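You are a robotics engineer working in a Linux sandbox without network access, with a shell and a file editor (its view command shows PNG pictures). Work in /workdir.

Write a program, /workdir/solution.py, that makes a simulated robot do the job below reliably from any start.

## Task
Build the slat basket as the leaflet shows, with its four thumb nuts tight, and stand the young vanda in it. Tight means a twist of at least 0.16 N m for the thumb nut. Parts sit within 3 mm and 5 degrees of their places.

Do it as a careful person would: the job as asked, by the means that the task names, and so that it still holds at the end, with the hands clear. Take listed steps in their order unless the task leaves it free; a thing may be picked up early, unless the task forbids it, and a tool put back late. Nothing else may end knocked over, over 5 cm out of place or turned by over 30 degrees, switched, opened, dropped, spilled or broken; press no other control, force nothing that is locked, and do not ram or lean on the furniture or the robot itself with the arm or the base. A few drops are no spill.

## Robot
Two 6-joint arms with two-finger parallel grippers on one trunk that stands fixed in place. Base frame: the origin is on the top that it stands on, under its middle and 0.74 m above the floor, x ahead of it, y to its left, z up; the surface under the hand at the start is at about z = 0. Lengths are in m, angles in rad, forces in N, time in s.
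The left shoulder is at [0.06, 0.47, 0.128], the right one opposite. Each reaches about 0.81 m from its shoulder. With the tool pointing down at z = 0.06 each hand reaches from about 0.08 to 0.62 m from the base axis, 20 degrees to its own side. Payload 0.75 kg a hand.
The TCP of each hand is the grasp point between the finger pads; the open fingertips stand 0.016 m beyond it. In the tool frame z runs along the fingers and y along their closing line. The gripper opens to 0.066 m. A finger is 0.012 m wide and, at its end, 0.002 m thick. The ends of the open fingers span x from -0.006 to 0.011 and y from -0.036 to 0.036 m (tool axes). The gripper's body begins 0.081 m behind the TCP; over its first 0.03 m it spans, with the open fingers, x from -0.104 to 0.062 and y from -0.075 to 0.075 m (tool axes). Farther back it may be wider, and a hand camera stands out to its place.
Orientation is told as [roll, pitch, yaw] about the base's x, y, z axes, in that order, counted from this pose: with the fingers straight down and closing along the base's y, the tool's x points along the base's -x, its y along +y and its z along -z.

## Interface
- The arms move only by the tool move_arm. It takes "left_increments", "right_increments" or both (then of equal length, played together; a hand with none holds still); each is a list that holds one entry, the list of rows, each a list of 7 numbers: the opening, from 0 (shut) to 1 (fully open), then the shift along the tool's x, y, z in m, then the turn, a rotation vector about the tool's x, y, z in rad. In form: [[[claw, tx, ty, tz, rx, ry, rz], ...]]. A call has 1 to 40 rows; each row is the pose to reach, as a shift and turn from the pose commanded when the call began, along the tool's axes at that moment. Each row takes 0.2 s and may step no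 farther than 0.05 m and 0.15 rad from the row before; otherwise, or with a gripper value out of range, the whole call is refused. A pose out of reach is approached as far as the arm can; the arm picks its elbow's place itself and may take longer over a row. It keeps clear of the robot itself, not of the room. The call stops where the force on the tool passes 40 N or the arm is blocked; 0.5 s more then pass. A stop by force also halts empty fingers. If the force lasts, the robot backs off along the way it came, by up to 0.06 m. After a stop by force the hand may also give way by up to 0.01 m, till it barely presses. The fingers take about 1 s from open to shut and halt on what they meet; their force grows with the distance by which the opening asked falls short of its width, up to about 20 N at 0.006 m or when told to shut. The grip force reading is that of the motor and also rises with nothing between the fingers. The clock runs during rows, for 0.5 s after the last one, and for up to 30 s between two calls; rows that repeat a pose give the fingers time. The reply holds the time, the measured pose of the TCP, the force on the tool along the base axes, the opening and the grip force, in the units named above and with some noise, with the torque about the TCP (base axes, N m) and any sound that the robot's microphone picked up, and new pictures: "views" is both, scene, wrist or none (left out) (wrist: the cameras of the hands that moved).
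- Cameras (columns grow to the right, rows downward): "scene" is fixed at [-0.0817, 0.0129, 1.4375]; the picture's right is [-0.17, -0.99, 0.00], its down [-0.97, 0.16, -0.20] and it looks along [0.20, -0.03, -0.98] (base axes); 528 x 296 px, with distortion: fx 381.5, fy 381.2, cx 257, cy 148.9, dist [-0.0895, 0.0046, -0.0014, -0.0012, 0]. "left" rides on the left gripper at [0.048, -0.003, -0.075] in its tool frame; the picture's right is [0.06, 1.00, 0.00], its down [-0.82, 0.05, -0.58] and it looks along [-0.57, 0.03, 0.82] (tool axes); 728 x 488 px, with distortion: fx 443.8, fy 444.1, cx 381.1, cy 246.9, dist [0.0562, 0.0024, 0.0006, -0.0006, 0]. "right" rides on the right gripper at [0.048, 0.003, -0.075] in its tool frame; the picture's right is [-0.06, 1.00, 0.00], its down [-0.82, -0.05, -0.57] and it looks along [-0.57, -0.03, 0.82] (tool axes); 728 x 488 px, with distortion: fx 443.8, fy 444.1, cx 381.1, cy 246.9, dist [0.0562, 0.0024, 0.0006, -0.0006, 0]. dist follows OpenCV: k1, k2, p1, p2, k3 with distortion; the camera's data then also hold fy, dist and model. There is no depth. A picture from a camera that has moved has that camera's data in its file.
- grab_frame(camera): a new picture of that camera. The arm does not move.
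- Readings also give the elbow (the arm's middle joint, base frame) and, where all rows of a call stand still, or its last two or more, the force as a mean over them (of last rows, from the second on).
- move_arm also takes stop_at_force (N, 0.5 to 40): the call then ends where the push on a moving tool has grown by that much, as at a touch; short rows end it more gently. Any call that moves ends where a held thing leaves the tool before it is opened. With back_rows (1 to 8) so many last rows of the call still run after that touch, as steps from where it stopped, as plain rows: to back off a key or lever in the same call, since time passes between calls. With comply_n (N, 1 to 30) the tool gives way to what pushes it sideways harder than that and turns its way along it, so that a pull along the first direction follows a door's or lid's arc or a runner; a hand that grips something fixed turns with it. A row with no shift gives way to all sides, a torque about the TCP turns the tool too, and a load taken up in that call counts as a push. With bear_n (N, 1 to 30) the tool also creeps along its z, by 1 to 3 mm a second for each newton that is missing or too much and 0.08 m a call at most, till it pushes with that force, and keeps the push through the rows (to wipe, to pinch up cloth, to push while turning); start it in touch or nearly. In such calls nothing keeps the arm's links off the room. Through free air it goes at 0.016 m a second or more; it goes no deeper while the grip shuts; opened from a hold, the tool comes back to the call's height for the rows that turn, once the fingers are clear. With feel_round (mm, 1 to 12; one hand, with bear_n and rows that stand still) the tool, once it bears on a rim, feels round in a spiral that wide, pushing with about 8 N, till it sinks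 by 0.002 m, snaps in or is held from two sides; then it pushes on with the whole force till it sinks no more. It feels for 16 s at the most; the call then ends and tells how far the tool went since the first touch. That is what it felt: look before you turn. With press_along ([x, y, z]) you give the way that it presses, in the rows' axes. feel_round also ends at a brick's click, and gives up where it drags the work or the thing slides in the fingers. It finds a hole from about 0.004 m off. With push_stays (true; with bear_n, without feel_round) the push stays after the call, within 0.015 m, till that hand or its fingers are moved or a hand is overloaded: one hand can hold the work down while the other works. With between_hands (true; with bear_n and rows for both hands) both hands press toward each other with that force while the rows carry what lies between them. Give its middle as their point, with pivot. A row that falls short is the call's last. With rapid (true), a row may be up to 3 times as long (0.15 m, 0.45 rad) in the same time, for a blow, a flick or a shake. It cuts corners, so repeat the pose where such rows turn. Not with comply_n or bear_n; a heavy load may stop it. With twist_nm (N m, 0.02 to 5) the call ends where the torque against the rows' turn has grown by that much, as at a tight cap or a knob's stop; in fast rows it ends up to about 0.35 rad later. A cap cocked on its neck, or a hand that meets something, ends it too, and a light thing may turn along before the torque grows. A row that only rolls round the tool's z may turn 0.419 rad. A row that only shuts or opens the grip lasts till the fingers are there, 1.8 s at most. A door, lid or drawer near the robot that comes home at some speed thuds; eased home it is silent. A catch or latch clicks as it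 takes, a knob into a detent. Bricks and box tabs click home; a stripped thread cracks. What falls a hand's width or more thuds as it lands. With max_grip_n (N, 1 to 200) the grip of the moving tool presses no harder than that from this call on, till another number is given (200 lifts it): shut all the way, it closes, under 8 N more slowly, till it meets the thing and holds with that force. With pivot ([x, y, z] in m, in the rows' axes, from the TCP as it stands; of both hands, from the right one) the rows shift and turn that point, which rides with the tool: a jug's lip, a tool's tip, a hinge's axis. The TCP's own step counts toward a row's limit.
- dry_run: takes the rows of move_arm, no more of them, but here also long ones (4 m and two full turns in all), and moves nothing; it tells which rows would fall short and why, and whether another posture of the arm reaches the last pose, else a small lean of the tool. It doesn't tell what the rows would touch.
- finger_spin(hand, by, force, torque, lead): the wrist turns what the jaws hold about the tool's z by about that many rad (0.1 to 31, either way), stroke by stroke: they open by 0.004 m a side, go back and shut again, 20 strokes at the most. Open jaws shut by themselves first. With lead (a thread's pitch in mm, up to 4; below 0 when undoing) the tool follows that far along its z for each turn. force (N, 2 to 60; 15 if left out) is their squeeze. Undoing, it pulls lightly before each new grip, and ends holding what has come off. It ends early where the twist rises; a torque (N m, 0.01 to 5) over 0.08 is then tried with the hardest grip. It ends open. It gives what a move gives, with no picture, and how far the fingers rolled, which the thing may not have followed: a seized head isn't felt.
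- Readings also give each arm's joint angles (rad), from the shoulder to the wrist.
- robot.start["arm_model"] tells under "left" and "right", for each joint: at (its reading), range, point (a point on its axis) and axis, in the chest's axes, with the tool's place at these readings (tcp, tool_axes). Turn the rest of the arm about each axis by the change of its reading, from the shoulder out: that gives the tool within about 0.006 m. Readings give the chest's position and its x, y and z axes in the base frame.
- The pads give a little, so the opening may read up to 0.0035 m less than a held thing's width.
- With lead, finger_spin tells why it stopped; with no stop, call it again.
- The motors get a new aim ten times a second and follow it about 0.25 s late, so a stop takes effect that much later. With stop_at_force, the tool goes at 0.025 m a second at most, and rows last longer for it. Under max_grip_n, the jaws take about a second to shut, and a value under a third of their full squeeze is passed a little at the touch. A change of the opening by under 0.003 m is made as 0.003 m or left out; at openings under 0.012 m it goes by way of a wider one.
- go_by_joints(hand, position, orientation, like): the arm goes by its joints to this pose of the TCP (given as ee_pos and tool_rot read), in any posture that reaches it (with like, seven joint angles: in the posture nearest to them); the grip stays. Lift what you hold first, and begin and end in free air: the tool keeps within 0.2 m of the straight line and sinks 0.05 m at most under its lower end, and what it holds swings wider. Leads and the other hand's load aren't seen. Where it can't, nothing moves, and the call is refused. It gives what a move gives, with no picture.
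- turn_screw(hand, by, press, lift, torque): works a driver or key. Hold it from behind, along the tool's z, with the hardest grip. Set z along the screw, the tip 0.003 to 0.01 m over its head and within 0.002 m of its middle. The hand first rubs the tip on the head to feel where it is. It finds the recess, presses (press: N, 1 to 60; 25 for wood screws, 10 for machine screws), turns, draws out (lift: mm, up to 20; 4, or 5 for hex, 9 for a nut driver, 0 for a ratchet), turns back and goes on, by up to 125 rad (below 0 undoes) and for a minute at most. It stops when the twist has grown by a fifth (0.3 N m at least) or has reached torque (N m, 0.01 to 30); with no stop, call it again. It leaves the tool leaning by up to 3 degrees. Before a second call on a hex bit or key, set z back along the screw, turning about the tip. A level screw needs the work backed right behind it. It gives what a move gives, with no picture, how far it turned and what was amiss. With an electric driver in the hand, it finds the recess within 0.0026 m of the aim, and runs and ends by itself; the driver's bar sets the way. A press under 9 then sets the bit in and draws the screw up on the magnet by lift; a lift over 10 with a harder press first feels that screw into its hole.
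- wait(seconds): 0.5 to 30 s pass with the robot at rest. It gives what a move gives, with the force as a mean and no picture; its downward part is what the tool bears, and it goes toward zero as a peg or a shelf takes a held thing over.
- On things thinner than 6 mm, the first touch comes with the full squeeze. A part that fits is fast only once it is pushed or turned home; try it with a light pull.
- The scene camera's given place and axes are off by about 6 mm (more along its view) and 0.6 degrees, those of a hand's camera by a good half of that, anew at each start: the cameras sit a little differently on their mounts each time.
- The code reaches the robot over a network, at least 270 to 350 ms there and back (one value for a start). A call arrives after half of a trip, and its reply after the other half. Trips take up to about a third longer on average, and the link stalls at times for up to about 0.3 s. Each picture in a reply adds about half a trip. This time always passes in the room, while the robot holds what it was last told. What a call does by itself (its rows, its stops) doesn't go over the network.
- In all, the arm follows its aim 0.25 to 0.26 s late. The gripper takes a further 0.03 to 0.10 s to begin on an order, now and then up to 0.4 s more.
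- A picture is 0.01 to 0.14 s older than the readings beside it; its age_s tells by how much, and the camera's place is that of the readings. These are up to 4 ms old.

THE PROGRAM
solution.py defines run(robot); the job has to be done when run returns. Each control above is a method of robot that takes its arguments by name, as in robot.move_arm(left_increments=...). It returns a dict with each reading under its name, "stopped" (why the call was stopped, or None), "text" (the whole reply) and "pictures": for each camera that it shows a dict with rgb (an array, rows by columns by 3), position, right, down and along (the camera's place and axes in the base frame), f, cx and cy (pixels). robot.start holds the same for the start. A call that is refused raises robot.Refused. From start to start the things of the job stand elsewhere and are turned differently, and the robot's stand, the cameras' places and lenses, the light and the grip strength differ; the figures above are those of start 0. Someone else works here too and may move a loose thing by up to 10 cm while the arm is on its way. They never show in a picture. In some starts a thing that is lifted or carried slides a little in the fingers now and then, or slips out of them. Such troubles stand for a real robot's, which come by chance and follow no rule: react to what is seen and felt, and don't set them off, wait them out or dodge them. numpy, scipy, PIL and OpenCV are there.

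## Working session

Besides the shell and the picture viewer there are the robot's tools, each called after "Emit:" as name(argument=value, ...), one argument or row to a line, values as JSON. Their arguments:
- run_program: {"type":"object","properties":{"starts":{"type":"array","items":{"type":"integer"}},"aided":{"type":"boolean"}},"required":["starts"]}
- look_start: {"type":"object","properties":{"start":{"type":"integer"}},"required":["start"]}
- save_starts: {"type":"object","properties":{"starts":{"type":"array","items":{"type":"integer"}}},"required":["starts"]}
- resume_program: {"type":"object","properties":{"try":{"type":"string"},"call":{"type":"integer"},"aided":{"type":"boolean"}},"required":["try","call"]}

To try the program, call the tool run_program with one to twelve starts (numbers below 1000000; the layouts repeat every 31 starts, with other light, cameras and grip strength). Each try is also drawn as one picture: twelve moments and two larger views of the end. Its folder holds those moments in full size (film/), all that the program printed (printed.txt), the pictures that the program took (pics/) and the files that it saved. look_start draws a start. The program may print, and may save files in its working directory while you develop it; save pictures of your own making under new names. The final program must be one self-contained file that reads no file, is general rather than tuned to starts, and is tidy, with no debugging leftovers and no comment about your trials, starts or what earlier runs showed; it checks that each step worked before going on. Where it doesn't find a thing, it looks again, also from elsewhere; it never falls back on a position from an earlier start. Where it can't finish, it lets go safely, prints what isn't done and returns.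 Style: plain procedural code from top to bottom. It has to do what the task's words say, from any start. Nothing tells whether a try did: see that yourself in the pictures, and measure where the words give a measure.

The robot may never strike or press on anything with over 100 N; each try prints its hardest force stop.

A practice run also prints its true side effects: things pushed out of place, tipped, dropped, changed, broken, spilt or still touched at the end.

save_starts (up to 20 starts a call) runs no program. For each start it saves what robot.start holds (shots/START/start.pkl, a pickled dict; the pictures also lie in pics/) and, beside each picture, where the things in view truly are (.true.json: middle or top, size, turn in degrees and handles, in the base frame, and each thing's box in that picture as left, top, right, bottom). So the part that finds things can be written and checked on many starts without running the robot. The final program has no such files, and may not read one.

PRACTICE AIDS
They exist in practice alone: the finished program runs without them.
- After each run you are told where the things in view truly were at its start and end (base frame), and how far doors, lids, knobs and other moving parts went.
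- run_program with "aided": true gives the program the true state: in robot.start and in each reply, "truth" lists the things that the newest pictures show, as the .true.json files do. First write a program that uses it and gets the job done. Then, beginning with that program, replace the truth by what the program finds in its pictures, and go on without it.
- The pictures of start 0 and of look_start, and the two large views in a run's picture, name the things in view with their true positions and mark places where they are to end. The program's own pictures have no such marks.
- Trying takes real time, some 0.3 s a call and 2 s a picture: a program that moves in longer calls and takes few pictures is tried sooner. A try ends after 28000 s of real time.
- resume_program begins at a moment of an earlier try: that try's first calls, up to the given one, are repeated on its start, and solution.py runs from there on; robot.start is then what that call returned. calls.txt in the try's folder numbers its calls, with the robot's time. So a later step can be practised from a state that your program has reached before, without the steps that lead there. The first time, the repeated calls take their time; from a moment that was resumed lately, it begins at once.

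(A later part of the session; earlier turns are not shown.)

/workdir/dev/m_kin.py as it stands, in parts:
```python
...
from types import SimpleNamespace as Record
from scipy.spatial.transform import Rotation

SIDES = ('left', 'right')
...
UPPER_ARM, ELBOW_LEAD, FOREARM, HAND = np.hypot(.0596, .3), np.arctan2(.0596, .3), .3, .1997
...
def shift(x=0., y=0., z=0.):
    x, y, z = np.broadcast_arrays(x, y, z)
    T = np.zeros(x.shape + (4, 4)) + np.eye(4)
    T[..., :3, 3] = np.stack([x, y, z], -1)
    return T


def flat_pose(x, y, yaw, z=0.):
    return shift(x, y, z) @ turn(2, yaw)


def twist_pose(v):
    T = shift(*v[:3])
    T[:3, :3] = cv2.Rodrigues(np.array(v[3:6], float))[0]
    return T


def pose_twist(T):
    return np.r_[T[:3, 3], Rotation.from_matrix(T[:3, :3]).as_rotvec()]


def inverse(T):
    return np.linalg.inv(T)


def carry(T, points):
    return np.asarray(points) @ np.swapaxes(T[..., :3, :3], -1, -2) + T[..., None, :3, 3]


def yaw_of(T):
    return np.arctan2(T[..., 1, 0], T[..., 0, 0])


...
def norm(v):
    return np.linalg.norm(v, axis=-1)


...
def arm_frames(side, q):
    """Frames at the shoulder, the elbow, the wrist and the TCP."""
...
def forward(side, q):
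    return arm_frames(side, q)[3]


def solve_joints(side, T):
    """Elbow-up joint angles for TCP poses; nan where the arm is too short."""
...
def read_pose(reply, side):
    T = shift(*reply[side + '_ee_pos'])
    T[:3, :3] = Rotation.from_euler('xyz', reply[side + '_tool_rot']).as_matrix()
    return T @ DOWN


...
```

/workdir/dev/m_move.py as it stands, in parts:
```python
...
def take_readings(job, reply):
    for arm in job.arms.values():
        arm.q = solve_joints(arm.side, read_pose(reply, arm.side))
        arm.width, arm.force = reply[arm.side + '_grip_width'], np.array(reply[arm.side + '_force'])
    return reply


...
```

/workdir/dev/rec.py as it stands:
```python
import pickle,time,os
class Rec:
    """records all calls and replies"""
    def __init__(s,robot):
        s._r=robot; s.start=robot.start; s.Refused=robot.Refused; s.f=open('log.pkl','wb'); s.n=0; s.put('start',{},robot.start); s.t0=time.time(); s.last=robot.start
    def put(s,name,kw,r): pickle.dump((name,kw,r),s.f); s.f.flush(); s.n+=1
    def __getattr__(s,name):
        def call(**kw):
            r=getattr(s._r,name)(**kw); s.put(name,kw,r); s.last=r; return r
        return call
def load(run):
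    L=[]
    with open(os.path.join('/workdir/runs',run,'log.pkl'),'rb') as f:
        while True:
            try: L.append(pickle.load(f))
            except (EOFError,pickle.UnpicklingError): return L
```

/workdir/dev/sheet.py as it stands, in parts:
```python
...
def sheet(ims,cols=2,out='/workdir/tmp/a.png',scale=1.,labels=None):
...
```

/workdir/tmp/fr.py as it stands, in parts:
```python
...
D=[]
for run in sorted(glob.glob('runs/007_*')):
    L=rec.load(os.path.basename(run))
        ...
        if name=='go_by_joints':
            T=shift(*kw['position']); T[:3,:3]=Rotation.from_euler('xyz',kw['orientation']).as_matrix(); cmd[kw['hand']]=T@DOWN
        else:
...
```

View /workdir/tmp/a.png

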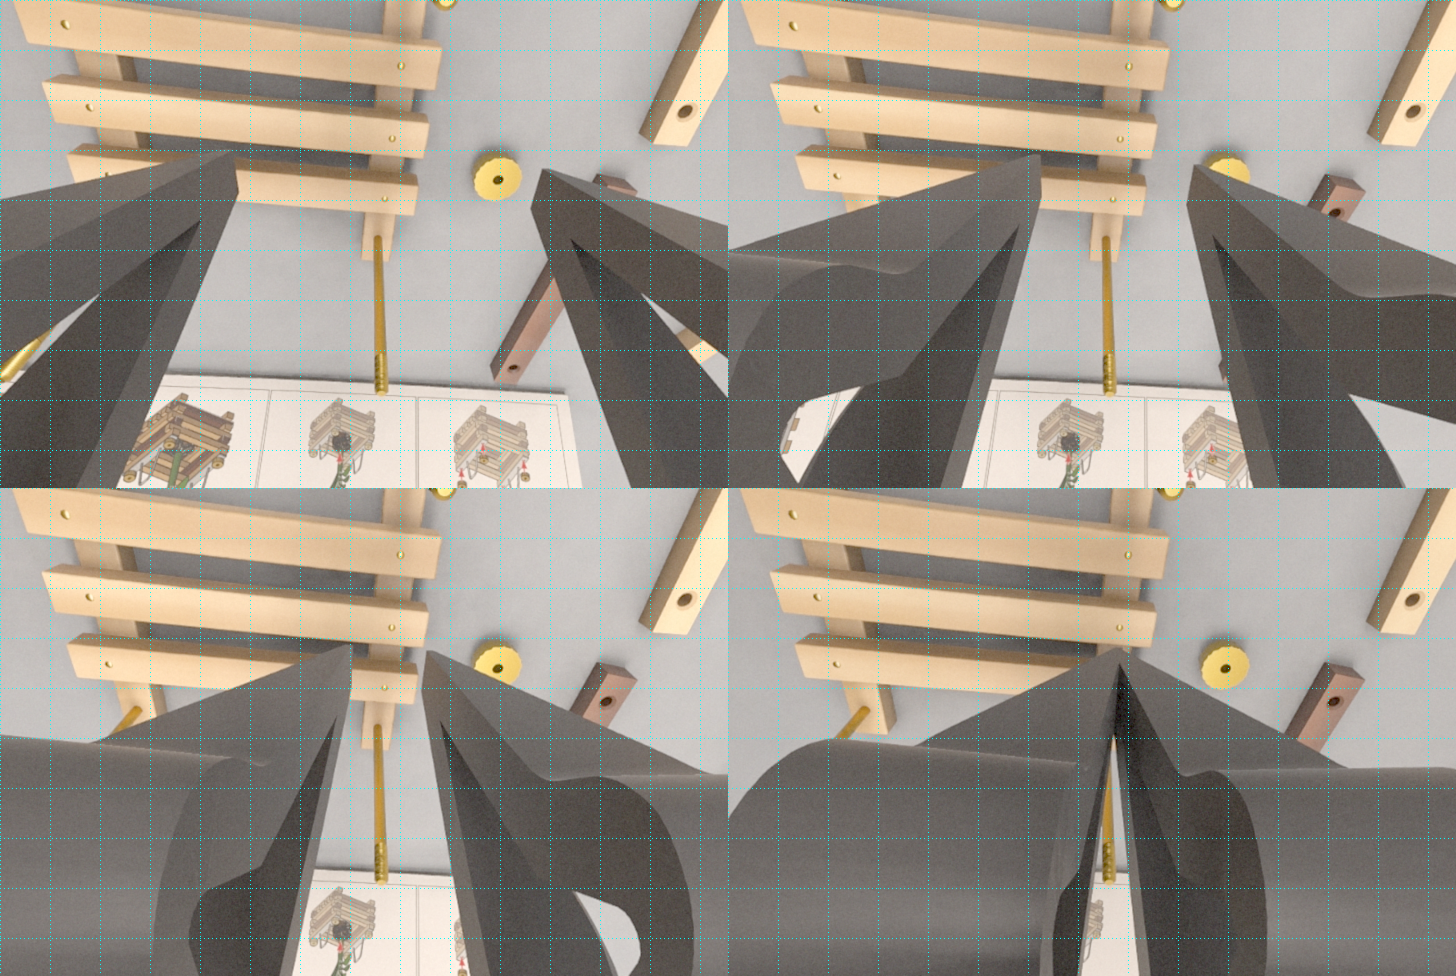

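```bash
cd /workdir && cat > dev/m_edge.py <<'E'
from m_kin import *

# ---------------------------------------------------------------- shapes for edge fitting
# A shape is rows of edge samples (point, tangent, the two face normals, a rod's signed radius)
# and the boxes (middle, half size) that hide what lies behind them.


def edge_rows(points, tangents, first=(0, 0, 0), second=(0, 0, 0), radius=0.):
    return np.hstack([np.broadcast_to(np.asarray(a, float), (len(points), 3)) for a in (points, tangents, first, second)]
                     + [np.full((len(points), 1), radius)])


def line_rows(a, b, *rest, step=.0025, **more):
    a, b = np.array(a, float), np.array(b, float)
    count = max(2, int(norm(b - a) / step))
    return edge_rows(a + (np.arange(count)[:, None] + .5) / count * (b - a), (b - a) / norm(b - a), *rest, **more)


def box_shape(middle, half):
    rows, axes = [], np.eye(3)
    for a in range(3):
        b, c = (a + 1) % 3, (a + 2) % 3
        for i, j in ((1, 1), (1, -1), (-1, 1), (-1, -1)) * (half[a] > .002):
            corner, along = middle + i * half[b] * axes[b] + j * half[c] * axes[c], (half[a] - .001) * axes[a]
            rows.append(line_rows(corner - along, corner + along, i * axes[b], j * axes[c], step=.003 if half[a] > .02 else .002))
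    return np.vstack(rows), np.array([[*middle, *half]])


def rod_shape(a, b, radius):
    return np.vstack([line_rows(a, b, radius=r) for r in (radius, -radius)]), np.zeros((0, 6))


def ring_shape(middle, radius, count, face=1, wall=0):
    angle = np.arange(count) * 2 * np.pi / count
    out = np.c_[np.cos(angle), np.sin(angle), 0 * angle]
    return edge_rows(middle + radius * out, np.cross([0, 0, 1], out), (0, 0, face), wall * out), np.zeros((0, 6))


def joined(shapes):
    return tuple(np.vstack(part) for part in zip(*shapes))


def placed(shape, T):
    """The shape moved by T, whose turn is a multiple of a right angle."""
    rows, boxes = shape
    R = T[:3, :3]
    return (np.hstack([carry(T, rows[:, :3]), (rows[:, 3:12].reshape(-1, 3) @ R.T).reshape(-1, 9), rows[:, 12:]]),
            np.hstack([carry(T, boxes[:, :3]), np.abs(boxes[:, 3:] @ R.T)]))


# ---------------------------------------------------------------- pictures

def project(view, points):
    """Pixels of points given in the camera's frame."""
    xy = points[..., :2] / np.maximum(points[..., 2:], 1e-4)
    x, y = np.moveaxis(np.clip(xy, -3, 3), -1, 0)
    k1, k2, p1, p2, k3 = view.dist
    r = x * x + y * y
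    gain = 1 + r * (k1 + r * (k2 + r * k3))
    return np.stack([x * gain + 2 * p1 * x * y + p2 * (r + 2 * x * x), y * gain + p1 * (r + 2 * y * y) + 2 * p2 * x * y], -1) * view.focal + view.centre


def pixel_rays(view, pixels):
    xy = (np.asarray(pixels, float) - view.centre) / view.focal
    ray = np.concatenate([xy, np.ones(xy.shape[:-1] + (1,))], -1)
    for _ in range(5):
        ray[..., :2] += xy - (project(view, ray) - view.centre) / view.focal
    return ray


def on_plane(camera, rays, z):
    way = rays @ camera[:3, :3].T
    return camera[:3, 3] + way * ((z - camera[2, 3]) / np.minimum(way[..., 2:], -1e-3))


def sample(image, pixels):
    grid = np.ascontiguousarray(pixels, np.float32).reshape(-1, pixels.shape[-2], 2)
    out = cv2.remap(image, grid, None, cv2.INTER_LINEAR, borderMode=cv2.BORDER_REPLICATE)
    return out.reshape(pixels.shape[:-1] + image.shape[2:])


def in_sight(view, pixels, margin=4):
    height, width = view.masked.shape
    u, v = np.moveaxis(pixels, -1, 0)
    inside = (u > margin) & (u < width - 1 - margin) & (v > margin) & (v < height - 1 - margin)
    return inside & ~view.masked[np.clip(v, 0, height - 1).astype(int), np.clip(u, 0, width - 1).astype(int)]


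def behind_boxes(boxes, eye, points):
    way = eye - points
    way = np.where(np.abs(way) < 1e-9, 1e-9, way)[:, None]
    middle, half = boxes[:, :3] - points[:, None], np.abs(boxes[:, 3:] - .0003) / np.abs(way)
    enter, leave = (middle / way - half).max(-1), (middle / way + half).min(-1)
    return ((enter < leave) & (leave > 0) & (enter < 1)).any(1)


def visible_edges(view, shape, T, screens=()):
    """Points, pixels and picture normals of the edges in view; T and the screens' poses are in the camera's frame."""
    rows, boxes = shape
    eye = inverse(T)[:3, 3]
    sight = eye - rows[:, :3]
    aside = np.cross(rows[:, 3:6], sight)
    points = rows[:, :3] + rows[:, 12:] * aside / norm(aside)[:, None]
    facing = np.maximum((rows[:, 6:9] * sight).sum(1), (rows[:, 9:12] * sight).sum(1))
    seen = carry(T, points)
    pixels = project(view, seen)
    keep = ((facing > 0) | ~rows[:, 6:12].any(1)) & (seen[:, 2] > .02) & in_sight(view, pixels) & (norm(aside) > .2 * norm(sight))
    for other, pose in [(boxes, T), *screens]:
        back = inverse(pose)
        keep[keep] = ~behind_boxes(other, back[:3, 3], carry(back, seen[keep]))
    tangent = project(view, carry(T, points[keep] + 1e-4 * rows[keep, 3:6])) - pixels[keep]
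    return points[keep], pixels[keep], tangent[:, ::-1] * [-1, 1] / (norm(tangent)[:, None] + 1e-12)


def edge_peaks(view, pixels, normals, reach):
    """Offsets along the normals and weights of the four strongest edges near each pixel."""
    line = pixels[:, None] + np.arange(-reach - 2, reach + 3)[:, None] * normals[:, None]
    profile = sum(sample(view.lab, line + k * normals[:, None, ::-1] * [-1, 1]) for k in (-1.5, 0, 1.5)) / 3
    slope = norm(profile[:, 2:] - profile[:, :-2]) / 2
    a, b, c = slope[:, :-2], slope[:, 1:-1], slope[:, 2:]
    offset = np.arange(-reach, reach + 1) + np.clip(.5 * (a - c) / (a - 2 * b + c - 1e-9), -.5, .5)
    strength = np.where((b >= a) & (b > c) & in_sight(view, line[:, 2:-2], 2), b, 0)
    best = np.argsort(-strength, 1)[:, :4]
    return np.take_along_axis(offset, best, 1), np.clip((np.take_along_axis(strength, best, 1) - .9) / 5, 0, 1)


def edge_motion(view, T, points, normals):
    """Pixels that each edge moves along its normal for a twist of the body."""
    seen = carry(T, points)
    push = normals * view.focal / seen[:, 2:]
    push = np.c_[push, -(push * seen[:, :2]).sum(1) / seen[:, 2]] @ T[:3, :3]
    return np.c_[push, np.cross(points, push)]


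def fit_edges(view, shape, start, spread, screens=(), reach=10):
    """Fits a shape's pose in the camera's frame to the picture's edges, from start with the covariance spread."""
    T, stiffness = start, np.linalg.inv(spread)
    for width in ([reach] if reach > 12 else []) + [min(reach, 8), 4, 3]:
        points, pixels, normals = visible_edges(view, shape, T, screens)
        if len(points) < 12:
            return None
        offset, strength = edge_peaks(view, pixels, normals, width)
        target = (pixels * normals).sum(1)[:, None] + offset
        for blur in np.geomspace(max(.5 * width, 1.), max(.2 * width, .8), 5) if width > 3 else (.8, .7, .7):
            miss = target - (project(view, carry(T, points)) * normals).sum(1)[:, None]
            weight = strength * np.exp(-.5 * (miss / blur) ** 2)
            weight /= weight.sum(1, keepdims=True) + .12
            J = edge_motion(view, T, points, normals) / max(blur, 1.)
            information, pull = J.T @ (J * weight.sum(1)[:, None]), J.T @ (weight * miss).sum(1) / max(blur, 1.)
            step = np.linalg.solve(information + stiffness, pull - stiffness @ pose_twist(inverse(start) @ T))
            T = T @ twist_pose(step)
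    cover = np.linalg.inv(information + np.diag([1e3] * 3 + [10] * 3))
    matched = ((np.abs(miss) < 1.1) & (strength > .08)).any(1)
    return Record(T=T, count=len(points), support=matched.mean(), matched=matched, points=points,
                  offset=cover @ (pull - information @ step), cover=cover, spread=np.linalg.inv(information + stiffness))


def plain_view(picture):
    lab = cv2.cvtColor(picture['rgb'].astype(np.float32) / 255, cv2.COLOR_RGB2Lab)
    return Record(rgb=picture['rgb'], lab=cv2.GaussianBlur(lab * np.float32([1, 1.3, 1.3]), (0, 0), .7),
                  focal=np.array([picture['f'], picture.get('fy', picture['f'])]), centre=np.array([picture['cx'], picture['cy']]),
                  dist=picture.get('dist', [0] * 5), masked=np.zeros(lab.shape[:2], bool))


def given_camera(picture):
    T = shift(*picture['position'])
    T[:3, :3] = Rotation.from_matrix(np.array([picture['right'], picture['down'], picture['along']]).T).as_matrix()
    return T
E
cat > tmp/fing.py <<'E'
import sys; sys.path.insert(0,'dev')
from m_edge import *; import rec,glob,os,pickle; from sheet import sheet
from scipy.optimize import least_squares
np.set_printoptions(suppress=True,linewidth=200,precision=2)
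# given mounts
G={s:[] for s in SIDES}
for k in range(31):
    r=pickle.load(open(f'shots/{k}/start.pkl','rb'))
    for s in SIDES: G[s].append(pose_twist(inverse(read_pose(r,s))@given_camera(r['pictures'][s])))
for s in SIDES: print(s,np.mean(G[s],0)*1000,np.std(G[s],0)*1000)
L=pickle.load(open('runs/005_start0/log.pkl','rb'))
X=inverse(read_pose(L[4][1],'left'))@given_camera(L[4][1]['pictures']['left']); v=plain_view(L[4][1]['pictures']['left'])
# manual corners: (opening, pixel)
pts={'A-':[(.066,(231,151)),(.033,(308,155)),(.016,(348,157))],'B-':[(.066,(238,193)),(.033,(313,197)),(.016,(351,199))],
'A+':[(.066,(543,169)),(.033,(467,164)),(.016,(428,162))],'B+':[(.066,(531,208)),(.033,(459,204)),(.016,(422,202))]}
for n,o in pts.items():
    sg=1 if n[1]=='+' else -1
    f=lambda p:np.concatenate([project(v,carry(inverse(X),[p+[0,sg*w/2,0]]))[0]-u for w,u in o]); r=least_squares(f,[0,0,0.]); print(n,r.x*1000,r.fun)
ln={'C-':[(.066,(0,199)),(.033,(0,249)),(.016,(95,254)),(0,(190,257))],'D-':[(.066,(116,487)),(.033,(243,487)),(.016,(293,487))],
'C+':[(.066,(727,226)),(.033,(727,267)),(.016,(700,282)),(0,(615,278))],'D+':[(.066,(632,487)),(.033,(525,487)),(.016,(489,487))]}
for n,o in ln.items():
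    sg=1 if n[1]=='+' else -1; A=np.array({'C':[.006,0,.016],'D':[-.004,0,.016]}[n[0]])
    def f(p):
        out=[]
        for w,u in o:
            P=carry(inverse(X),np.array([A,[p[0],p[1],-.03]])+[0,sg*w/2,0]); nn=np.cross(P[0],P[1]); out.append(nn@pixel_rays(v,u)/norm(nn)*444)
        return out
    r=least_squares(f,[0.01,0.]); print(n,r.x*1000,r.fun)
E
python3 tmp/fing.py
```

```text
left [  47.84   -2.79  -74.41 -490.42 -461.95 1459.39] [0.64 0.53 0.52 0.97 1.07 1.01]
right [  47.86    2.98  -73.61 -469.29 -498.5  1574.39] [0.62 0.57 0.21 1.19 1.17 1.12]
A- [ 8.63  0.18 15.93] [-0.11 -0.58  0.44  0.15 -0.32  0.44]
B- [-0.17  1.21 13.34] [ 0.   -0.08  0.    0.03 -0.01  0.06]
A+ [ 9.16  1.58 14.48] [ 0.01 -0.79  0.06  0.42 -0.07  0.36]
B+ [-0.43  1.34 14.07] [-0.   -0.32  0.04  0.11 -0.04  0.22]
C- [ 19.89 -14.93] [ 2.22 -1.87  0.11  0.56]
D- [-16.09  -2.69] [ 1.89 -5.27  3.41]
C+ [20.07 15.68] [-3.19  2.56  0.18 -0.83]
D+ [-25.07   9.97] [-2.81  7.59 -4.76]
```

```bash
cd /workdir && cat > tmp/fing2.py <<'E'
import sys; sys.path.insert(0,'dev')
from m_edge import *; import rec,glob,os,pickle; from sheet import sheet
np.set_printoptions(suppress=True,linewidth=200,precision=2)
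X0={'left':twist_pose([.04784,-.00279,-.07441,-.4904,-.462,1.4594]),'right':twist_pose([.04786,.00298,-.07361,-.4693,-.4985,1.5744])}
P=np.array([[8.8,.9,15,-.3,1.2,14,20,15.3,-15,1.5]]*2)/1000
def shape(P,w):
    R=[]
    for p,s in zip(P,(-1,1)):
        f=lambda x,y,z:np.array([x,s*(w/2+y),z]); A,B,C,D=f(*p[:3]),f(*p[3:6]),f(p[6],p[7],-.03),f(p[8],p[9],-.03)
        for a,b,t in ((A,C,np.linspace(.04,.85,40)),(A,B,np.linspace(.15,.85,10)),(B,D,np.linspace(.04,1.2,40))):
            R.append(edge_rows(a+t[:,None]*(b-a),(b-a)/norm(b-a)))
    return np.vstack(R),np.zeros((0,6))
sets=[]
for run in sorted(glob.glob('runs/007_*')):
    L=rec.load(os.path.basename(run))
    if len(L)<10: continue
    for s in SIDES:
        V=[(plain_view(r['pictures'][s]),r[s+'_grip_width']) for n,kw,r in L if s in r.get('pictures',{})]
        sets.append([s,[V[3],V[4]]+V[-2:],X0[s]])
for k in list(range(14,31))+[1,6,10,11]:
    r=pickle.load(open(f'shots/{k}/start.pkl','rb'))
    for s in SIDES: sets.append([s,[(plain_view(r['pictures'][s]),.066)],X0[s]])
print([w for v,w in sets[0][1]])
sp=np.diag(np.array([.004]*3+[.007]*3)**2)
def adj(T):
    A=np.zeros((6,6)); A[:3,:3]=A[3:,3:]=T[:3,:3]; A[:3,3:]=np.cross(T[:3,3],T[:3,:3].T).T; return A
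for st in sets:
    v,w=st[1][0]; A=adj(st[2]); f=fit_edges(v,shape(P,w),inverse(st[2]),A@sp@A.T,reach=35); st[2]=inverse(f.T)
for it,(R,b) in enumerate([(14,5),(10,4),(8,3),(6,2),(4,1.5),(3,1),(3,1),(3,.8),(3,.8)]):
    N=20+6*len(sets); H=np.zeros((N,N)); g=np.zeros(N); res=[]
    for i,(s,V,X) in enumerate(sets):
        T=inverse(X); idx=list(range(20))+list(range(20+6*i,26+6*i))
        for v,w in V:
            rows=shape(P,w)[0]; uv=project(v,carry(T,rows[:,:3])); tn=project(v,carry(T,rows[:,:3]+1e-4*rows[:,3:6]))-uv; nm=tn[:,::-1]*[-1,1]/norm(tn)[:,None]
            ok=in_sight(v,uv); off,stg=edge_peaks(v,uv,nm,R); wt=stg*np.exp(-.5*(off/b)**2)*ok[:,None]; wt/=wt.sum(1,keepdims=True)+.12; W=wt.sum(1); e=(wt*off).sum(1)/(W+1e-9)
            F=lambda P,X:(project(v,carry(inverse(X),shape(P,w)[0][:,:3]))*nm).sum(1); r0=F(P,X)
            J=np.array([(F(P+d.reshape(2,10),X)-r0)/1e-6 for d in np.eye(20)*1e-6]+[(F(P,X@twist_pose(d))-r0)/1e-6 for d in np.eye(6)*1e-6]).T
            H[np.ix_(idx,idx)]+=J.T@(J*W[:,None]); g[idx]+=J.T@(W*e); res+=list(e[W>.5])
        ii=idx[20:]; S=np.linalg.inv(sp); H[np.ix_(ii,ii)]+=S; g[ii]-=S@pose_twist(inverse(X0[s])@X)
    H[range(20),range(20)]+=1e4
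    d=np.linalg.solve(H,g); P=P+d[:20].reshape(2,10)
    for i,st in enumerate(sets): st[2]=st[2]@twist_pose(d[20+6*i:26+6*i])
    print(it,len(res),np.std(res).round(3))
print(P*1000)
D=np.array([pose_twist(inverse(X0[s])@X) for s,V,X in sets])*1000
for s in SIDES: k=[st[0]==s for st in sets]; print(s,D[k].mean(0),D[k].std(0))
print(D[:8])
E
python3 tmp/fing2.py
```

```text
[0.066, 0.066, 0.04, 0.02]
0 19683 2.913
1 18899 2.301
2 18689 1.701
3 18315 1.195
4 18064 0.919
5 17353 0.672
6 17613 0.618
7 17382 0.499
8 17833 0.47
[[  8.98  -0.18  16.07  -1.38  -0.15  16.07  17.75  21.36 -15.83   3.07]
 [  8.61   0.4   16.7   -1.45   0.16  16.08  17.01  23.75 -17.5    4.21]]
left [-0.49  0.01  0.42  0.58  6.86  1.46] [ 1.59  1.97  4.21  3.79 10.12  3.54]
right [ 0.47 -0.07 -0.49 -1.37 -8.74  0.61] [1.98 2.33 3.69 4.11 9.29 5.19]
[[-0.54 -0.54  1.49  4.74 -5.23 -0.9 ]
 [-1.34 -2.12  1.84  1.03 -0.67  1.66]
 [-1.34 -1.47 -0.72  5.56 10.59  5.05]
 [-1.12 -0.9   0.39  4.79 -0.97  5.43]
 [ 0.56  0.1   3.38  4.24 -7.86  3.49]
 [-0.15 -1.38 -6.45 -7.39 -2.05  3.05]
 [-0.58 -0.68  2.72  1.98 -8.84  4.5 ]
 [ 0.1  -1.52 -0.3  -6.09 -3.21  2.53]]
```

```bash
cd /workdir && sed -i 's/^for it,(R,b) in enumerate(.*/for it,(R,b) in enumerate([(14,5)]*5+[(10,4),(8,3)]*3+[(6,2)]*4+[(4,1.5),(3,1),(3,1),(3,.8),(3,.8)]):/; s/^P=np.array.*/P=np.array([[8.8,0,16,-1.4,0,16,17.5,22,-16,3]]*2)\/1000/; s/^    print(it,len(res).*/    if it%5==4: print(it,len(res),np.std(res).round(3))/' tmp/fing2.py && cat >> tmp/fing2.py <<'E'
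E_={}
for s,V,X in sets[:20]:
    for v,w in V:
        T=inverse(X); rows=shape(P,w)[0]; uv=project(v,carry(T,rows[:,:3])); tn=project(v,carry(T,rows[:,:3]+1e-4*rows[:,3:6]))-uv; nm=tn[:,::-1]*[-1,1]/norm(tn)[:,None]
        off,stg=edge_peaks(v,uv,nm,6); E_.setdefault((s,round(w,2)),[]).append(np.where(in_sight(v,uv)&(stg[:,0]>.5),off[:,0],np.nan))
np.set_printoptions(precision=1)
for k,e in sorted(E_.items()): print(k,np.nanmedian(e,0)[::5])
E
python3 -W ignore tmp/fing2.py
```

```text
[0.066, 0.066, 0.04, 0.02]
4 20426 0.89
9 20416 0.671
14 20318 0.343
19 20127 0.248
[[  8.65  -0.03  16.75  -1.38  -0.35  15.81  17.46  22.26 -18.28   4.42]
 [  8.41   0.46  17.13  -1.47   0.    15.84  17.16  23.29 -18.48   4.83]]
left [-0.15  0.07  0.47  1.07  3.1   0.23] [1.37 2.07 4.13 3.47 3.47 4.67]
right [ 0.11 -0.08 -0.48 -1.39 -3.77  0.84] [1.63 2.28 3.25 3.65 6.9  5.18]
[[-1.76 -0.74  1.73  2.89  6.37 -0.45]
 [-1.48 -2.32  1.96 -1.23  0.8   1.55]
 [-0.44 -1.65 -0.51  3.85  1.95  4.6 ]
 [-1.13 -1.13  0.48  2.01 -0.75  5.17]
 [ 0.25 -0.14  3.5   1.52 -4.76  3.46]
 [-0.34 -1.55 -6.55 -9.82  0.11  3.33]
 [-1.49 -0.9   2.92 -0.14 -0.01  4.83]
 [-0.23 -1.66 -0.14 -7.57 -0.01  2.5 ]]
('left', 0.02) [ 0.1  0.7  0.6  0.6  0.4  0.3  0.2  0.1 -0.2 -0.1  0.2  0.3  0.2  0.1  0.2  0.2  0.1 -0.2  0.3  0.1  0.1  0.2  0.3  0.2  0.2  0.3  0.9  0.5 -0.1 -0.1 -0.1 -0.   0.   0.  -0.1  0. ]
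('left', 0.04) [-0.1  0.2  0.2  0.2  0.2  0.2  0.2 -0.  -0.1 -0.   0.1 -0.1  0.1 -0.2  0.1 -0.  -0.2 -0.   0.4  0.2  0.2  0.2  0.2  0.1  0.1  0.   0.4  0.1  0.   0.   0.  -0.  -0.  -0.  -0.1 -0. ]
('left', 0.07) [-0.1  0.   0.   0.  -0.  -0.  -0.1 -0.1  0.2  0.1 -0.1 -0.1 -0.1 -0.1 -0.1 -0.1 -0.1 -0.1  0.4  0.2  0.2  0.1 -0.  -0.1 -0.2 -0.2 -0.3 -0.2 -0.  -0.1 -0.1 -0.1 -0.2 -0.2 -0.2 -0.2]
('right', 0.02) [-0.4 -0.1 -0.1 -0.2 -0.1 -0.2 -0.2 -0.3 -0.8 -0.3  0.2  0.2  0.2  0.1  0.1  0.2  0.2  0.2 -0.3 -0.7 -0.5 -0.5 -0.3 -0.3 -0.1 -0.   0.6  0.1 -0.2 -0.5  0.  -0.4 -0.2 -0.2 -0.1 -0. ]
('right', 0.04) [-0.4 -0.2 -0.2 -0.2 -0.1 -0.1 -0.1 -0.1 -0.4 -0.2  0.   0.   0.1  0.   0.1 -0.1  0.   0.  -0.1 -0.2 -0.4 -0.3 -0.1 -0.1 -0.1  0.   0.3  0.  -0.1 -0.1  0.  -0.  -0.1 -0.   0.  -0. ]
('right', 0.07) [-0.5 -0.3 -0.2 -0.1 -0.1  0.   0.1  0.1  0.1  0.1  0.1  0.1  0.1  0.1  0.2  0.2  0.2  0.4  0.1 -0.  -0.   0.   0.1  0.   0.1 -0.  -0.2 -0.   0.1  0.1  0.1  0.1  0.1  0.1  0.1  0.1]
```

```bash
cd /workdir && cat > dev/m_shape.py <<'E'
from m_edge import *

# ---------------------------------------------------------------- the kit

PITCH = .06            # half the distance between two rods
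SLAT_TALL, STRAP_TALL, NUT_TALL, ROD_TOP, FLOOR_TOP = .014, .0025, .012, .111, .028
HOOP = np.array([[-.027, 0, .003], [-.021, 0, .059], [.021, 0, .059], [.027, 0, .003]])
CORNERS = np.array([[-1, -1], [-1, 1], [1, -1], [1, 1]]) * PITCH

SLAT = joined([box_shape((0, 0, .0073), (.075, .008, .0067))] + [ring_shape((x, 0, .0127), .0028, 14) for x in (-PITCH, PITCH)])
STRAP = joined([box_shape((0, 0, .0015), (.075, .008, .001))] + [ring_shape((x, 0, .002), .0032, 14) for x in (-PITCH, PITCH)]
               + [rod_shape(a + .1 * (b - a), b - .1 * (b - a), .002) for a, b in zip(HOOP, HOOP[1:])])
NUT = joined([ring_shape((0, 0, NUT_TALL), .0113, 36), ring_shape((0, 0, .0005), .0113, 36, -1, 1), ring_shape((0, 0, NUT_TALL), .0025, 14)])
BASE = joined([box_shape((0, y, .0073), (.07475, .00787, .0065)) for y in (-PITCH, PITCH)]
              + [box_shape((x, 0, .021), (.00787, .07475, .0064)) for x in (-.029, 0, .029)]
              + [part for x, y in CORNERS for part in (rod_shape((x, y, .016), (x, y, .095), .00218), rod_shape((x, y, .097), (x, y, .11), .00236),
                                                       ring_shape((x, y, ROD_TOP), .00145, 8))])
SHAPES = {'pale': SLAT, 'dark': SLAT, 'strap': STRAP, 'nut': NUT, 'base': BASE}

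# ---------------------------------------------------------------- the hand as its camera sees it

MOUNT = {'left': twist_pose([.04784, -.00279, -.07441, -.4904, -.462, 1.4594]),
         'right': twist_pose([.04786, .00298, -.07361, -.4693, -.4985, 1.5744])}
FINGER_OUTLINE = {-1: np.array([[17.46, 22.26, -30], [8.65, -.03, 16.75], [-1.38, -.35, 15.81], [-18.28, 4.42, -30]]) / 1000,
                  1: np.array([[17.16, 23.29, -30], [8.41, .46, 17.13], [-1.47, 0, 15.84], [-18.48, 4.83, -30]]) / 1000}
KNUCKLE = np.array([[30.5, 3, -50], [30.5, 32, -50], [-25, 32, -50], [-25, 5, -50]]) / 1000


def on_finger(points, sign, width):
    return (points + [0, width / 2, 0]) * [1, sign, 1]


def finger_shape(width):
    rows = []
    for sign, outline in FINGER_OUTLINE.items():
        points = on_finger(outline, sign, width)
        rows += [line_rows(a + .08 * (b - a), b - .08 * (b - a), step=.001) for a, b in zip(points, points[1:])]
    return np.vstack(rows), np.zeros((0, 6))


def finger_mask(view, mount, width):
    mask = np.zeros(view.masked.shape, np.uint8)
    for sign, outline in FINGER_OUTLINE.items():
        wedge = np.vstack([outline, outline[[0, 3]] + .4 * (outline[[0, 3]] - outline[[1, 2]])])
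        for corners in (wedge, KNUCKLE):
            points = np.vstack([np.linspace(a, b, 8) for a, b in zip(corners, np.roll(corners, 1, 0))])
            pixels = project(view, carry(inverse(mount), on_finger(points, sign, width)))
            cv2.fillConvexPoly(mask, cv2.convexHull(pixels.round().astype(np.int32)), 1)
    return cv2.dilate(mask, np.ones((9, 9), np.uint8)) > 0
E
cat > dev/m_est.py <<'E'
from m_shape import *

# ---------------------------------------------------------------- what is known: the arms' errors and the things' places
# One Gaussian holds, for each arm, six joint offsets, four flex gains and the camera's mount, then x, y and yaw of each thing.

ARM_SPREAD = np.array([.02, .02, .02, .03, .04, .04] + [.02, .02, .05, .05] + [.002, .002, .004, .005, .005, .005])
ARM_SLOT = {'left': slice(0, 16), 'right': slice(16, 32)}
SLOTS = 48
PICTURE_SPREAD = np.diag(np.array([.0003] * 3 + [.0012] * 3) ** 2)
FIT_SPREAD = np.diag(np.array([.00015] * 3 + [.01, .003, .001]) ** 2)


def new_belief():
    return np.zeros(32 + 3 * SLOTS), np.diag(np.r_[ARM_SPREAD, ARM_SPREAD, np.ones(3 * SLOTS)] ** 2)


def gravity_loads(side, q):
    """Rough gravity torques on the second to the fifth joint."""
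    shoulder, elbow, wrist, tcp = arm_frames(side, q)
    masses = [elbow[..., :3, 3], wrist[..., :3, 3], (wrist[..., :3, 3] + tcp[..., :3, 3]) / 2]
    joints = [(shoulder, 1, masses), (elbow, 1, masses[1:]), (elbow @ shift(z=FOREARM), 2, masses[2:]), (wrist, 1, masses[2:])]
    return np.stack([sum((np.cross(m - T[..., :3, 3], [0, 0, -1]) * T[..., :3, axis]).sum(-1) for m in loads) / len(loads) for T, axis, loads in joints], -1)


def joint_errors(side, q, errors):
    flex = gravity_loads(side, q) * errors[..., 6:10]
    return errors[..., :6] + np.concatenate([0 * flex[..., :1], flex, 0 * flex[..., :1]], -1)


def true_pose(job, side, q):
    return forward(side, q + joint_errors(side, q, job.mean[ARM_SLOT[side]]))


def joints_for(job, side, T):
    """The joint readings at which the TCP truly has the pose T."""
    q = solve_joints(side, T)
    return q - joint_errors(side, q, job.mean[ARM_SLOT[side]])


def camera_mount(side, errors):
    return MOUNT[side] @ twist_pose(errors[10:])


def camera_pose(view, errors):
    return forward(view.side, view.q + joint_errors(view.side, view.q, errors)) @ camera_mount(view.side, errors)


def camera_of(job, view):
    return camera_pose(view, job.mean[ARM_SLOT[view.side]])


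def adjoint(T):
    A = np.zeros((6, 6))
    A[:3, :3] = A[3:, 3:] = T[:3, :3]
    A[:3, 3:] = np.cross(T[:3, 3], T[:3, :3].T).T
    return A


def camera_motion(job, view):
    """The camera's pose and its twist, in its own frame, for a change of each entry of the belief."""
    errors = job.mean[ARM_SLOT[view.side]]
    camera = camera_pose(view, errors)
    J = np.zeros((6, len(job.mean)))
    J[:, ARM_SLOT[view.side]] = np.array([pose_twist(inverse(camera) @ camera_pose(view, errors + d)) for d in np.eye(16) * 1e-6]).T * 1e6
    return camera, J


def pose_of(job, thing):
    return flat_pose(*job.mean[thing.slot])


def put_thing(job, thing, T, spread=.02):
    """Forgets where the thing was and takes it to be near T."""
    job.mean[thing.slot] = T[0, 3], T[1, 3], yaw_of(T)
    job.cover[thing.slot, :] = job.cover[:, thing.slot] = 0
    job.cover[thing.slot, thing.slot] = np.diag([spread, spread, 10 * spread]) ** 2


def add_thing(job, kind, T):
    taken = [thing.slot.start for thing in job.things]
    first = next(k for k in range(32, len(job.mean), 3) if k not in taken)
    job.things.append(Record(kind=kind, slot=slice(first, first + 3), seen=0, missed=0, tries=0, name=job.names))
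    job.names += 1
    put_thing(job, job.things[-1], T)
    return job.things[-1]


def expected(job, camera, motion, thing):
    """The thing's pose in the camera's frame, how it depends on the belief and on the picture's own error, and its covariance."""
    B = pose_of(job, thing)
    T = inverse(camera) @ B
    A = adjoint(inverse(T))
    J = -A @ motion
    J[:2, thing.slot.start:thing.slot.start + 2] = B[:2, :2].T
    J[5, thing.slot.start + 2] = 1
    return T, J, A, J @ job.cover @ J.T + A @ PICTURE_SPREAD @ A.T + FIT_SPREAD


def absorb(job, J, miss, noise):
    PJ = job.cover @ J.T
    gain = np.linalg.solve(J @ PJ + noise, PJ.T).T
    job.mean += gain @ miss
    job.cover -= gain @ PJ.T
    job.cover = (job.cover + job.cover.T) / 2


def surprise(fit, T, spread):
    miss = fit.offset - pose_twist(inverse(fit.T) @ T)
    return miss, miss @ np.linalg.solve(spread + fit.cover, miss)


def learn(job, view, sightings):
    """Updates the belief from the things fitted in one picture; a thing far from where it was expected has been moved."""
    camera, motion = camera_motion(job, view)
    rows = []
    for thing, fit in sightings:
        for _ in range(2):
            T, J, A, spread = expected(job, camera, motion, thing)
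            miss, size = surprise(fit, T, spread)
            if size < 30:
                rows.append((J, miss, A, fit.cover + FIT_SPREAD))
                break
            put_thing(job, thing, camera @ fit.T)
        thing.seen, thing.missed = thing.seen + 1, 0
    if rows:
        J, miss, A, noise = zip(*rows)
        absorb(job, np.vstack(J), np.concatenate(miss), block_diag(*noise) + np.vstack(A) @ PICTURE_SPREAD @ np.vstack(A).T)


def learn_mount(job, view):
    """The fingers' outline tells how the camera sits on the hand."""
    slot = np.arange(len(job.mean))[ARM_SLOT[view.side]][10:]
    mount = MOUNT[view.side] @ twist_pose(job.mean[slot])
    A = adjoint(mount)
    bare = Record(**{**vars(view), 'masked': np.zeros_like(view.masked)})
    fit = fit_edges(bare, finger_shape(view.width), inverse(mount), A @ np.diag(ARM_SPREAD[10:] ** 2) @ A.T, reach=36)
    if fit and fit.support > .8:
        J = np.zeros((6, len(job.mean)))
        J[:, slot] = -A
        absorb(job, J, surprise(fit, inverse(mount), np.eye(6))[0], 2 * fit.cover + np.diag([.0003] * 3 + [.006] * 3) ** 2)
        return True
    return False


def hand_view(job, reply, side):
    view = plain_view(reply['pictures'][side])
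    view.side, view.q, view.width = side, solve_joints(side, read_pose(reply, side)), reply[side + '_grip_width']
    hide_fingers(job, view)
    return view


def hide_fingers(job, view):
    view.masked = finger_mask(view, camera_mount(view.side, job.mean[ARM_SLOT[view.side]]), view.width)
E
sed -i 's/^from scipy.spatial.transform import Rotation/from scipy.linalg import block_diag\nfrom scipy.optimize import least_squares\nfrom scipy.spatial.transform import Rotation/' dev/m_kin.py
cat > dev/m_find.py <<'E'
from m_est import *

# ---------------------------------------------------------------- finding loose things by their holes

TABLE_CORNER, TABLE_CELLS = np.array([-.12, -.68]), (840, 1360)    # a top view with 1 mm cells


def top_pixels(view, camera, z):
    rows, columns = TABLE_CELLS
    x, y = np.meshgrid(np.arange(3.5, rows, 8), np.arange(3.5, columns, 8), indexing='ij')
    points = np.dstack([x / 1000 + TABLE_CORNER[0], y / 1000 + TABLE_CORNER[1], np.full(x.shape, z)])
    seen = carry(inverse(camera), points)
    pixels = np.where((seen[..., 2:] > .3 * norm(seen)[..., None]) & (norm(seen)[..., None] < 2 * camera[2, 3]), project(view, seen), -1e4)
    return cv2.resize(pixels.astype(np.float32), (columns, rows))


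def table_grey(views):
    return np.median(np.vstack([view.rgb[::6, ::6][~view.masked[::6, ::6]] for view in views]), 0)


def holes_in(view, camera):
    """Pixels of spots that are darker than all round them and about as large as the parts' holes."""
    pixels = top_pixels(view, camera, .01)
    free = cv2.erode(cv2.remap((~view.masked).astype(np.uint8), pixels, None, cv2.INTER_NEAREST), np.ones((11, 11), np.uint8))
    x, y, w, h = cv2.boundingRect(free)
    if min(w, h) < 20:
        return np.zeros((0, 2))
    pixels, free = pixels[y:y + h, x:x + w], free[y:y + h, x:x + w]
    light = cv2.GaussianBlur(np.log(sample(view.rgb[..., 0].astype(np.float32), pixels) + 12), (0, 0), 1)
    around = [np.roll(light, (round(5 * np.cos(a)), round(5 * np.sin(a))), (0, 1)) for a in np.arange(12) * np.pi / 6]
    depth = cv2.GaussianBlur((np.min(around, 0) + np.mean(around, 0)) / 2 - light, (0, 0), 1)
    rows, columns = np.nonzero((depth == cv2.dilate(depth, np.ones((9, 9), np.uint8))) & (depth > .06) & (np.min(around, 0) - light > .04) & (free > 0))
    found = []
    for k in np.argsort(-depth[rows, columns])[:40]:
        window = np.s_[max(rows[k] - 3, 0):rows[k] + 4, max(columns[k] - 3, 0):columns[k] + 4]
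        weight = np.maximum(depth[window] - .3 * depth[rows[k], columns[k]], 0)
        found.append((pixels[window] * weight[..., None]).sum((0, 1)) / weight.sum())
    return np.reshape(found, (-1, 2))


def colour_kind(job, view, T, points):
    """What the colour at these points of a body is like: pale or dark wood, brass, or no colour at all."""
    pixels = project(view, carry(T, points))
    pixels = pixels[in_sight(view, pixels, 1)]
    if len(pixels) < 4:
        return None
    red, green, blue = np.median(sample(view.rgb, pixels), 0) / job.grey[view.side] + .02
    if red - blue < .17 * red:
        return 'plain'
    hue = (green - blue) / (red - blue)
    return 'brass' if hue > .68 else 'pale' if hue > .38 else 'dark'


BAR_MIDDLE = np.c_[np.r_[-.07, -.068, np.linspace(-.052, -.032, 8), np.linspace(.032, .052, 8), .068, .07], np.zeros(20)]
NUT_FACE = .007 * np.c_[np.cos(np.arange(12) * np.pi / 6), np.sin(np.arange(12) * np.pi / 6)]
FACES = {'pale': (BAR_MIDDLE, SLAT_TALL, ('pale',)), 'dark': (BAR_MIDDLE, SLAT_TALL, ('dark',)),
         'strap': (BAR_MIDDLE, STRAP_TALL, ('plain',)), 'nut': (NUT_FACE, NUT_TALL, ('brass', 'plain'))}


def looks_like(job, view, T, kind):
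    points, z, colours = FACES[kind]
    return colour_kind(job, view, T, np.c_[points, np.full(len(points), z)]) in colours


def bar_from_hole(view, camera, hole, z):
    """The pose of the bar with this hole at one end whose long edges show best."""
    spot = on_plane(camera, pixel_rays(view, hole), z)
    poses = flat_pose(spot[0], spot[1], np.radians(np.arange(0, 360, 1.))) @ shift(x=PITCH)
    along = np.linspace(-.072, .072, 30)
    lines = [np.c_[along, np.full(30, sign * y), np.full(30, z)] for sign in (-1, 1) for y in (.006, .01)]
    lines += [np.c_[np.full(30, x), along / 14, np.full(30, z)] for x in (-.073, -.078)]
    pixels = project(view, carry(inverse(camera) @ poses, np.vstack(lines)))
    colour, seen = sample(view.lab, pixels).reshape(360, 3, 2, 30, 3), in_sight(view, pixels).reshape(360, 3, 2, 30).all(2)
    contrast = np.sqrt(norm(colour[:, :, 0] - colour[:, :, 1])) * seen
    inner = np.sqrt(norm(colour[:, 0, 0] - colour[:, 1, 0])) * seen[:, 0] * seen[:, 1]
    score = ((contrast.sum(2) / (seen.sum(2) + 3)) @ [1, 1, .5] - inner.sum(1) / (seen[:, 0].sum(1) + 3)) * (seen[:, :2].sum((1, 2)) > 14)
    return poses[np.argmax(score)]


def body_spread(*sizes):
    return np.diag(sizes) ** 2.


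def candidates(job, view, holes):
    """Slats, straps and nuts that fit the picture round these holes, best first."""
    camera, found = camera_of(job, view), []
    for hole in holes:
        spot = on_plane(camera, pixel_rays(view, hole), NUT_TALL)
        colour = colour_kind(job, view, inverse(camera), spot + np.c_[.8 * NUT_FACE, np.zeros(12)])
        for kind in [kind for kind, face in FACES.items() if colour in face[2]]:
            T = flat_pose(spot[0], spot[1], 0) if kind == 'nut' else bar_from_hole(view, camera, hole, FACES[kind][1])
            fit = fit_edges(view, SHAPES[kind], inverse(camera) @ T, body_spread(.002, .002, .002, .01, .01, .03), reach=5)
            if fit and fit.support > .62 and fit.count > .3 * len(SHAPES[kind][0]) and looks_like(job, view, fit.T, kind):
                found.append((kind, fit))
    kept = []
    for kind, fit in sorted(found, key=lambda item: -item[1].support * item[1].count):
        if not any(overlap(camera @ fit.T, kind, camera @ other.T, sort) for sort, other in kept):
            kept.append((kind, fit))
    return kept


def spine(T, kind):
    return carry(T, np.c_[np.linspace(-.065, .065, 14) * (kind != 'nut'), np.zeros((14, 2))])[:, :2]


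def overlap(A, kind, B, sort):
    return norm(spine(A, kind)[:, None] - spine(B, sort)).min() < .013


def level_cameras(job, views):
    """First estimate of the arms' errors, from the known distance between the two holes of a slat lying flat."""
    for side in SIDES:
        slot, pairs = ARM_SLOT[side], []
        for view in [view for view in views if view.side == side]:
            camera = camera_of(job, view)
            rays = pixel_rays(view, holes_in(view, camera))
            spots = on_plane(camera, rays, .0127)
            for i, j in zip(*np.nonzero(np.triu(np.abs(norm(spots[:, None] - spots) - 2 * PITCH) < .022))):
                line = np.linspace(spots[i], spots[j], 24)[2:-2].reshape(5, 4, 3)
                colours = {colour_kind(job, view, inverse(camera), piece) for piece in line} - {None}
                if colours in ({'pale'}, {'dark'}):
                    pairs.append((view, rays[[i, j]]))
        mean, root = job.mean[slot].copy(), np.linalg.cholesky(job.cover[slot, slot])

        def misses(x):
            cameras = {id(view): camera_pose(view, mean + root @ x) for view in views if view.side == side}
            lengths = np.array([norm(np.diff(on_plane(cameras[id(view)], rays, .0127), axis=0)[0]) for view, rays in pairs])
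            size = (lengths - 2 * PITCH) / .0006
            return np.r_[x, size / (1 + size ** 2 / 4) ** .25]

        best = least_squares(misses, np.zeros(16), max_nfev=25)
        job.mean[slot] = mean + root @ best.x
        data = best.jac[16:]
        job.cover[slot, slot] = root @ np.linalg.inv(np.eye(16) + data.T @ data / 4) @ root.T
E
cat > dev/tu.py <<'E'
# test utilities
import sys; sys.path.insert(0,'/workdir/dev')
import rec,glob,os,pickle,json,time; from sheet import sheet
import numpy as np,cv2
np.set_printoptions(suppress=True,linewidth=200,precision=2)
def truth(s):
    out=[]
    for c in('scene','left','right'):
        for t in json.load(open(f'/workdir/shots/{s%31}/pics/000_{c}.true.json'))['things']:
            if t['centre'] not in [u['centre'] for u in out]: out.append(t)
    return out
def dots(im,uv,col=(0,255,255),r=1.):
    for u in uv:
        if abs(u).max()<3000: cv2.circle(im,(int(u[0]*16),int(u[1]*16)),int(r*16),col,-1 if r<2 else 1,cv2.LINE_AA,shift=4)
    return im
E
cat > tmp/t1.py <<'E'
import sys; sys.path.insert(0,'dev')
from m_find import *; from tu import *
for s in map(int,sys.argv[1:]):
    L=rec.load(f'007_start{s}'); job=Record(things=[],names=0); job.mean,job.cover=new_belief(); t0=time.time()
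    V=[]
    for side in SIDES: V+=[hand_view(job,r,side) for n,kw,r in L[1:] if side in r.get('pictures',{})][:6]
    for side in SIDES:
        print([learn_mount(job,v) for v in V if v.side==side][:6],job.mean[ARM_SLOT[side]][10:]*1000)
    for v in V: hide_fingers(job,v)
    job.grey={side:table_grey([v for v in V if v.side==side]) for side in SIDES}
    level_cameras(job,V); print('level',time.time()-t0)
    for side in SIDES: print(np.degrees(job.mean[ARM_SLOT[side]][:10]),np.degrees(np.sqrt(np.diag(job.cover))[ARM_SLOT[side]][:10]))
    ims=[]
    for v in V:
        cam=camera_of(job,v); H=holes_in(v,cam); C=candidates(job,v,H); im=v.rgb.copy(); im[v.masked]//=2; dots(im,H,(255,0,0),5)
        for k,f in C:
            dots(im,project(v,carry(f.T,f.points)),{'pale':(0,255,255),'dark':(0,0,255),'nut':(255,0,255),'strap':(0,255,0)}[k],.8)
        print(v.side,len(H),[(k,round(float(f.support),2),f.count) for k,f in C]); ims.append(im)
    print(time.time()-t0); sheet(ims,3,scale=.75)
E
python3 tmp/t1.py 9
```

```text
[True, True, True, True, True, True] [ 0.75 -1.98  0.29  1.62  2.47  5.13]
[True, True, True, True, True, True] [ 2.94 -1.79 -0.95 -3.36  0.79  4.36]
level 2.7030529975891113
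[-0.    0.07 -0.89  1.31 -2.85  3.73  1.25  0.09  4.47  0.67] [1.15 0.69 0.78 0.52 0.71 0.71 0.99 1.11 2.82 2.82]
[-0.    0.4  -0.07 -1.69  0.76  2.84 -2.01  0.47  0.86  2.81] [1.15 0.62 0.62 0.42 0.47 0.66 0.98 1.1  2.84 2.81]
left 40 [('strap', 0.86, 266), ('dark', 1.0, 171), ('pale', 1.0, 166), ('dark', 1.0, 166), ('pale', 0.88, 183), ('pale', 1.0, 125), ('pale', 0.69, 148), ('pale', 0.75, 87), ('nut', 0.82, 67), ('nut', 0.76, 68)]
left 40 [('strap', 0.83, 259), ('pale', 1.0, 183), ('pale', 0.81, 183), ('dark', 0.97, 151), ('pale', 0.74, 183), ('pale', 0.98, 123), ('pale', 0.99, 119), ('dark', 0.98, 91)]
left 10 [('pale', 0.99, 94)]
left 40 [('dark', 1.0, 183), ('dark', 0.99, 183), ('pale', 0.94, 183), ('pale', 1.0, 171), ('pale', 1.0, 107)]
left 31 [('strap', 0.91, 246), ('pale', 1.0, 166), ('pale', 0.83, 183), ('pale', 0.88, 153), ('pale', 0.88, 144), ('pale', 0.83, 120)]
left 40 [('strap', 0.83, 266), ('dark', 0.98, 167), ('pale', 0.69, 183), ('pale', 0.98, 128), ('pale', 0.63, 183), ('dark', 0.98, 101), ('pale', 0.7, 96), ('nut', 0.75, 67)]
right 40 [('pale', 1.0, 183), ('pale', 1.0, 157), ('pale', 0.77, 171), ('dark', 1.0, 127), ('pale', 0.72, 173), ('pale', 0.98, 124), ('dark', 1.0, 112), ('dark', 1.0, 93), ('nut', 0.75, 67), ('nut', 0.74, 68)]
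right 40 [('dark', 0.98, 183), ('dark', 0.97, 183), ('pale', 1.0, 171), ('pale', 1.0, 166), ('pale', 0.97, 170), ('pale', 0.7, 171), ('nut', 0.79, 67), ('nut', 1.0, 50), ('nut', 0.75, 67)]
right 40 [('strap', 0.9, 266), ('dark', 0.99, 109), ('pale', 0.74, 118), ('pale', 0.88, 89), ('nut', 0.81, 67)]
right 40 [('pale', 0.99, 183), ('strap', 1.0, 181), ('dark', 0.98, 183), ('dark', 0.9, 183), ('pale', 0.74, 108), ('nut', 0.83, 65)]
right 36 [('pale', 1.0, 183), ('pale', 0.99, 183), ('pale', 1.0, 166), ('pale', 0.98, 91), ('nut', 0.92, 66), ('nut', 0.84, 67)]
right 40 [('pale', 0.97, 183), ('pale', 1.0, 173), ('pale', 0.96, 173), ('pale', 0.75, 173), ('nut', 0.75, 67)]
9.70035719871521
```

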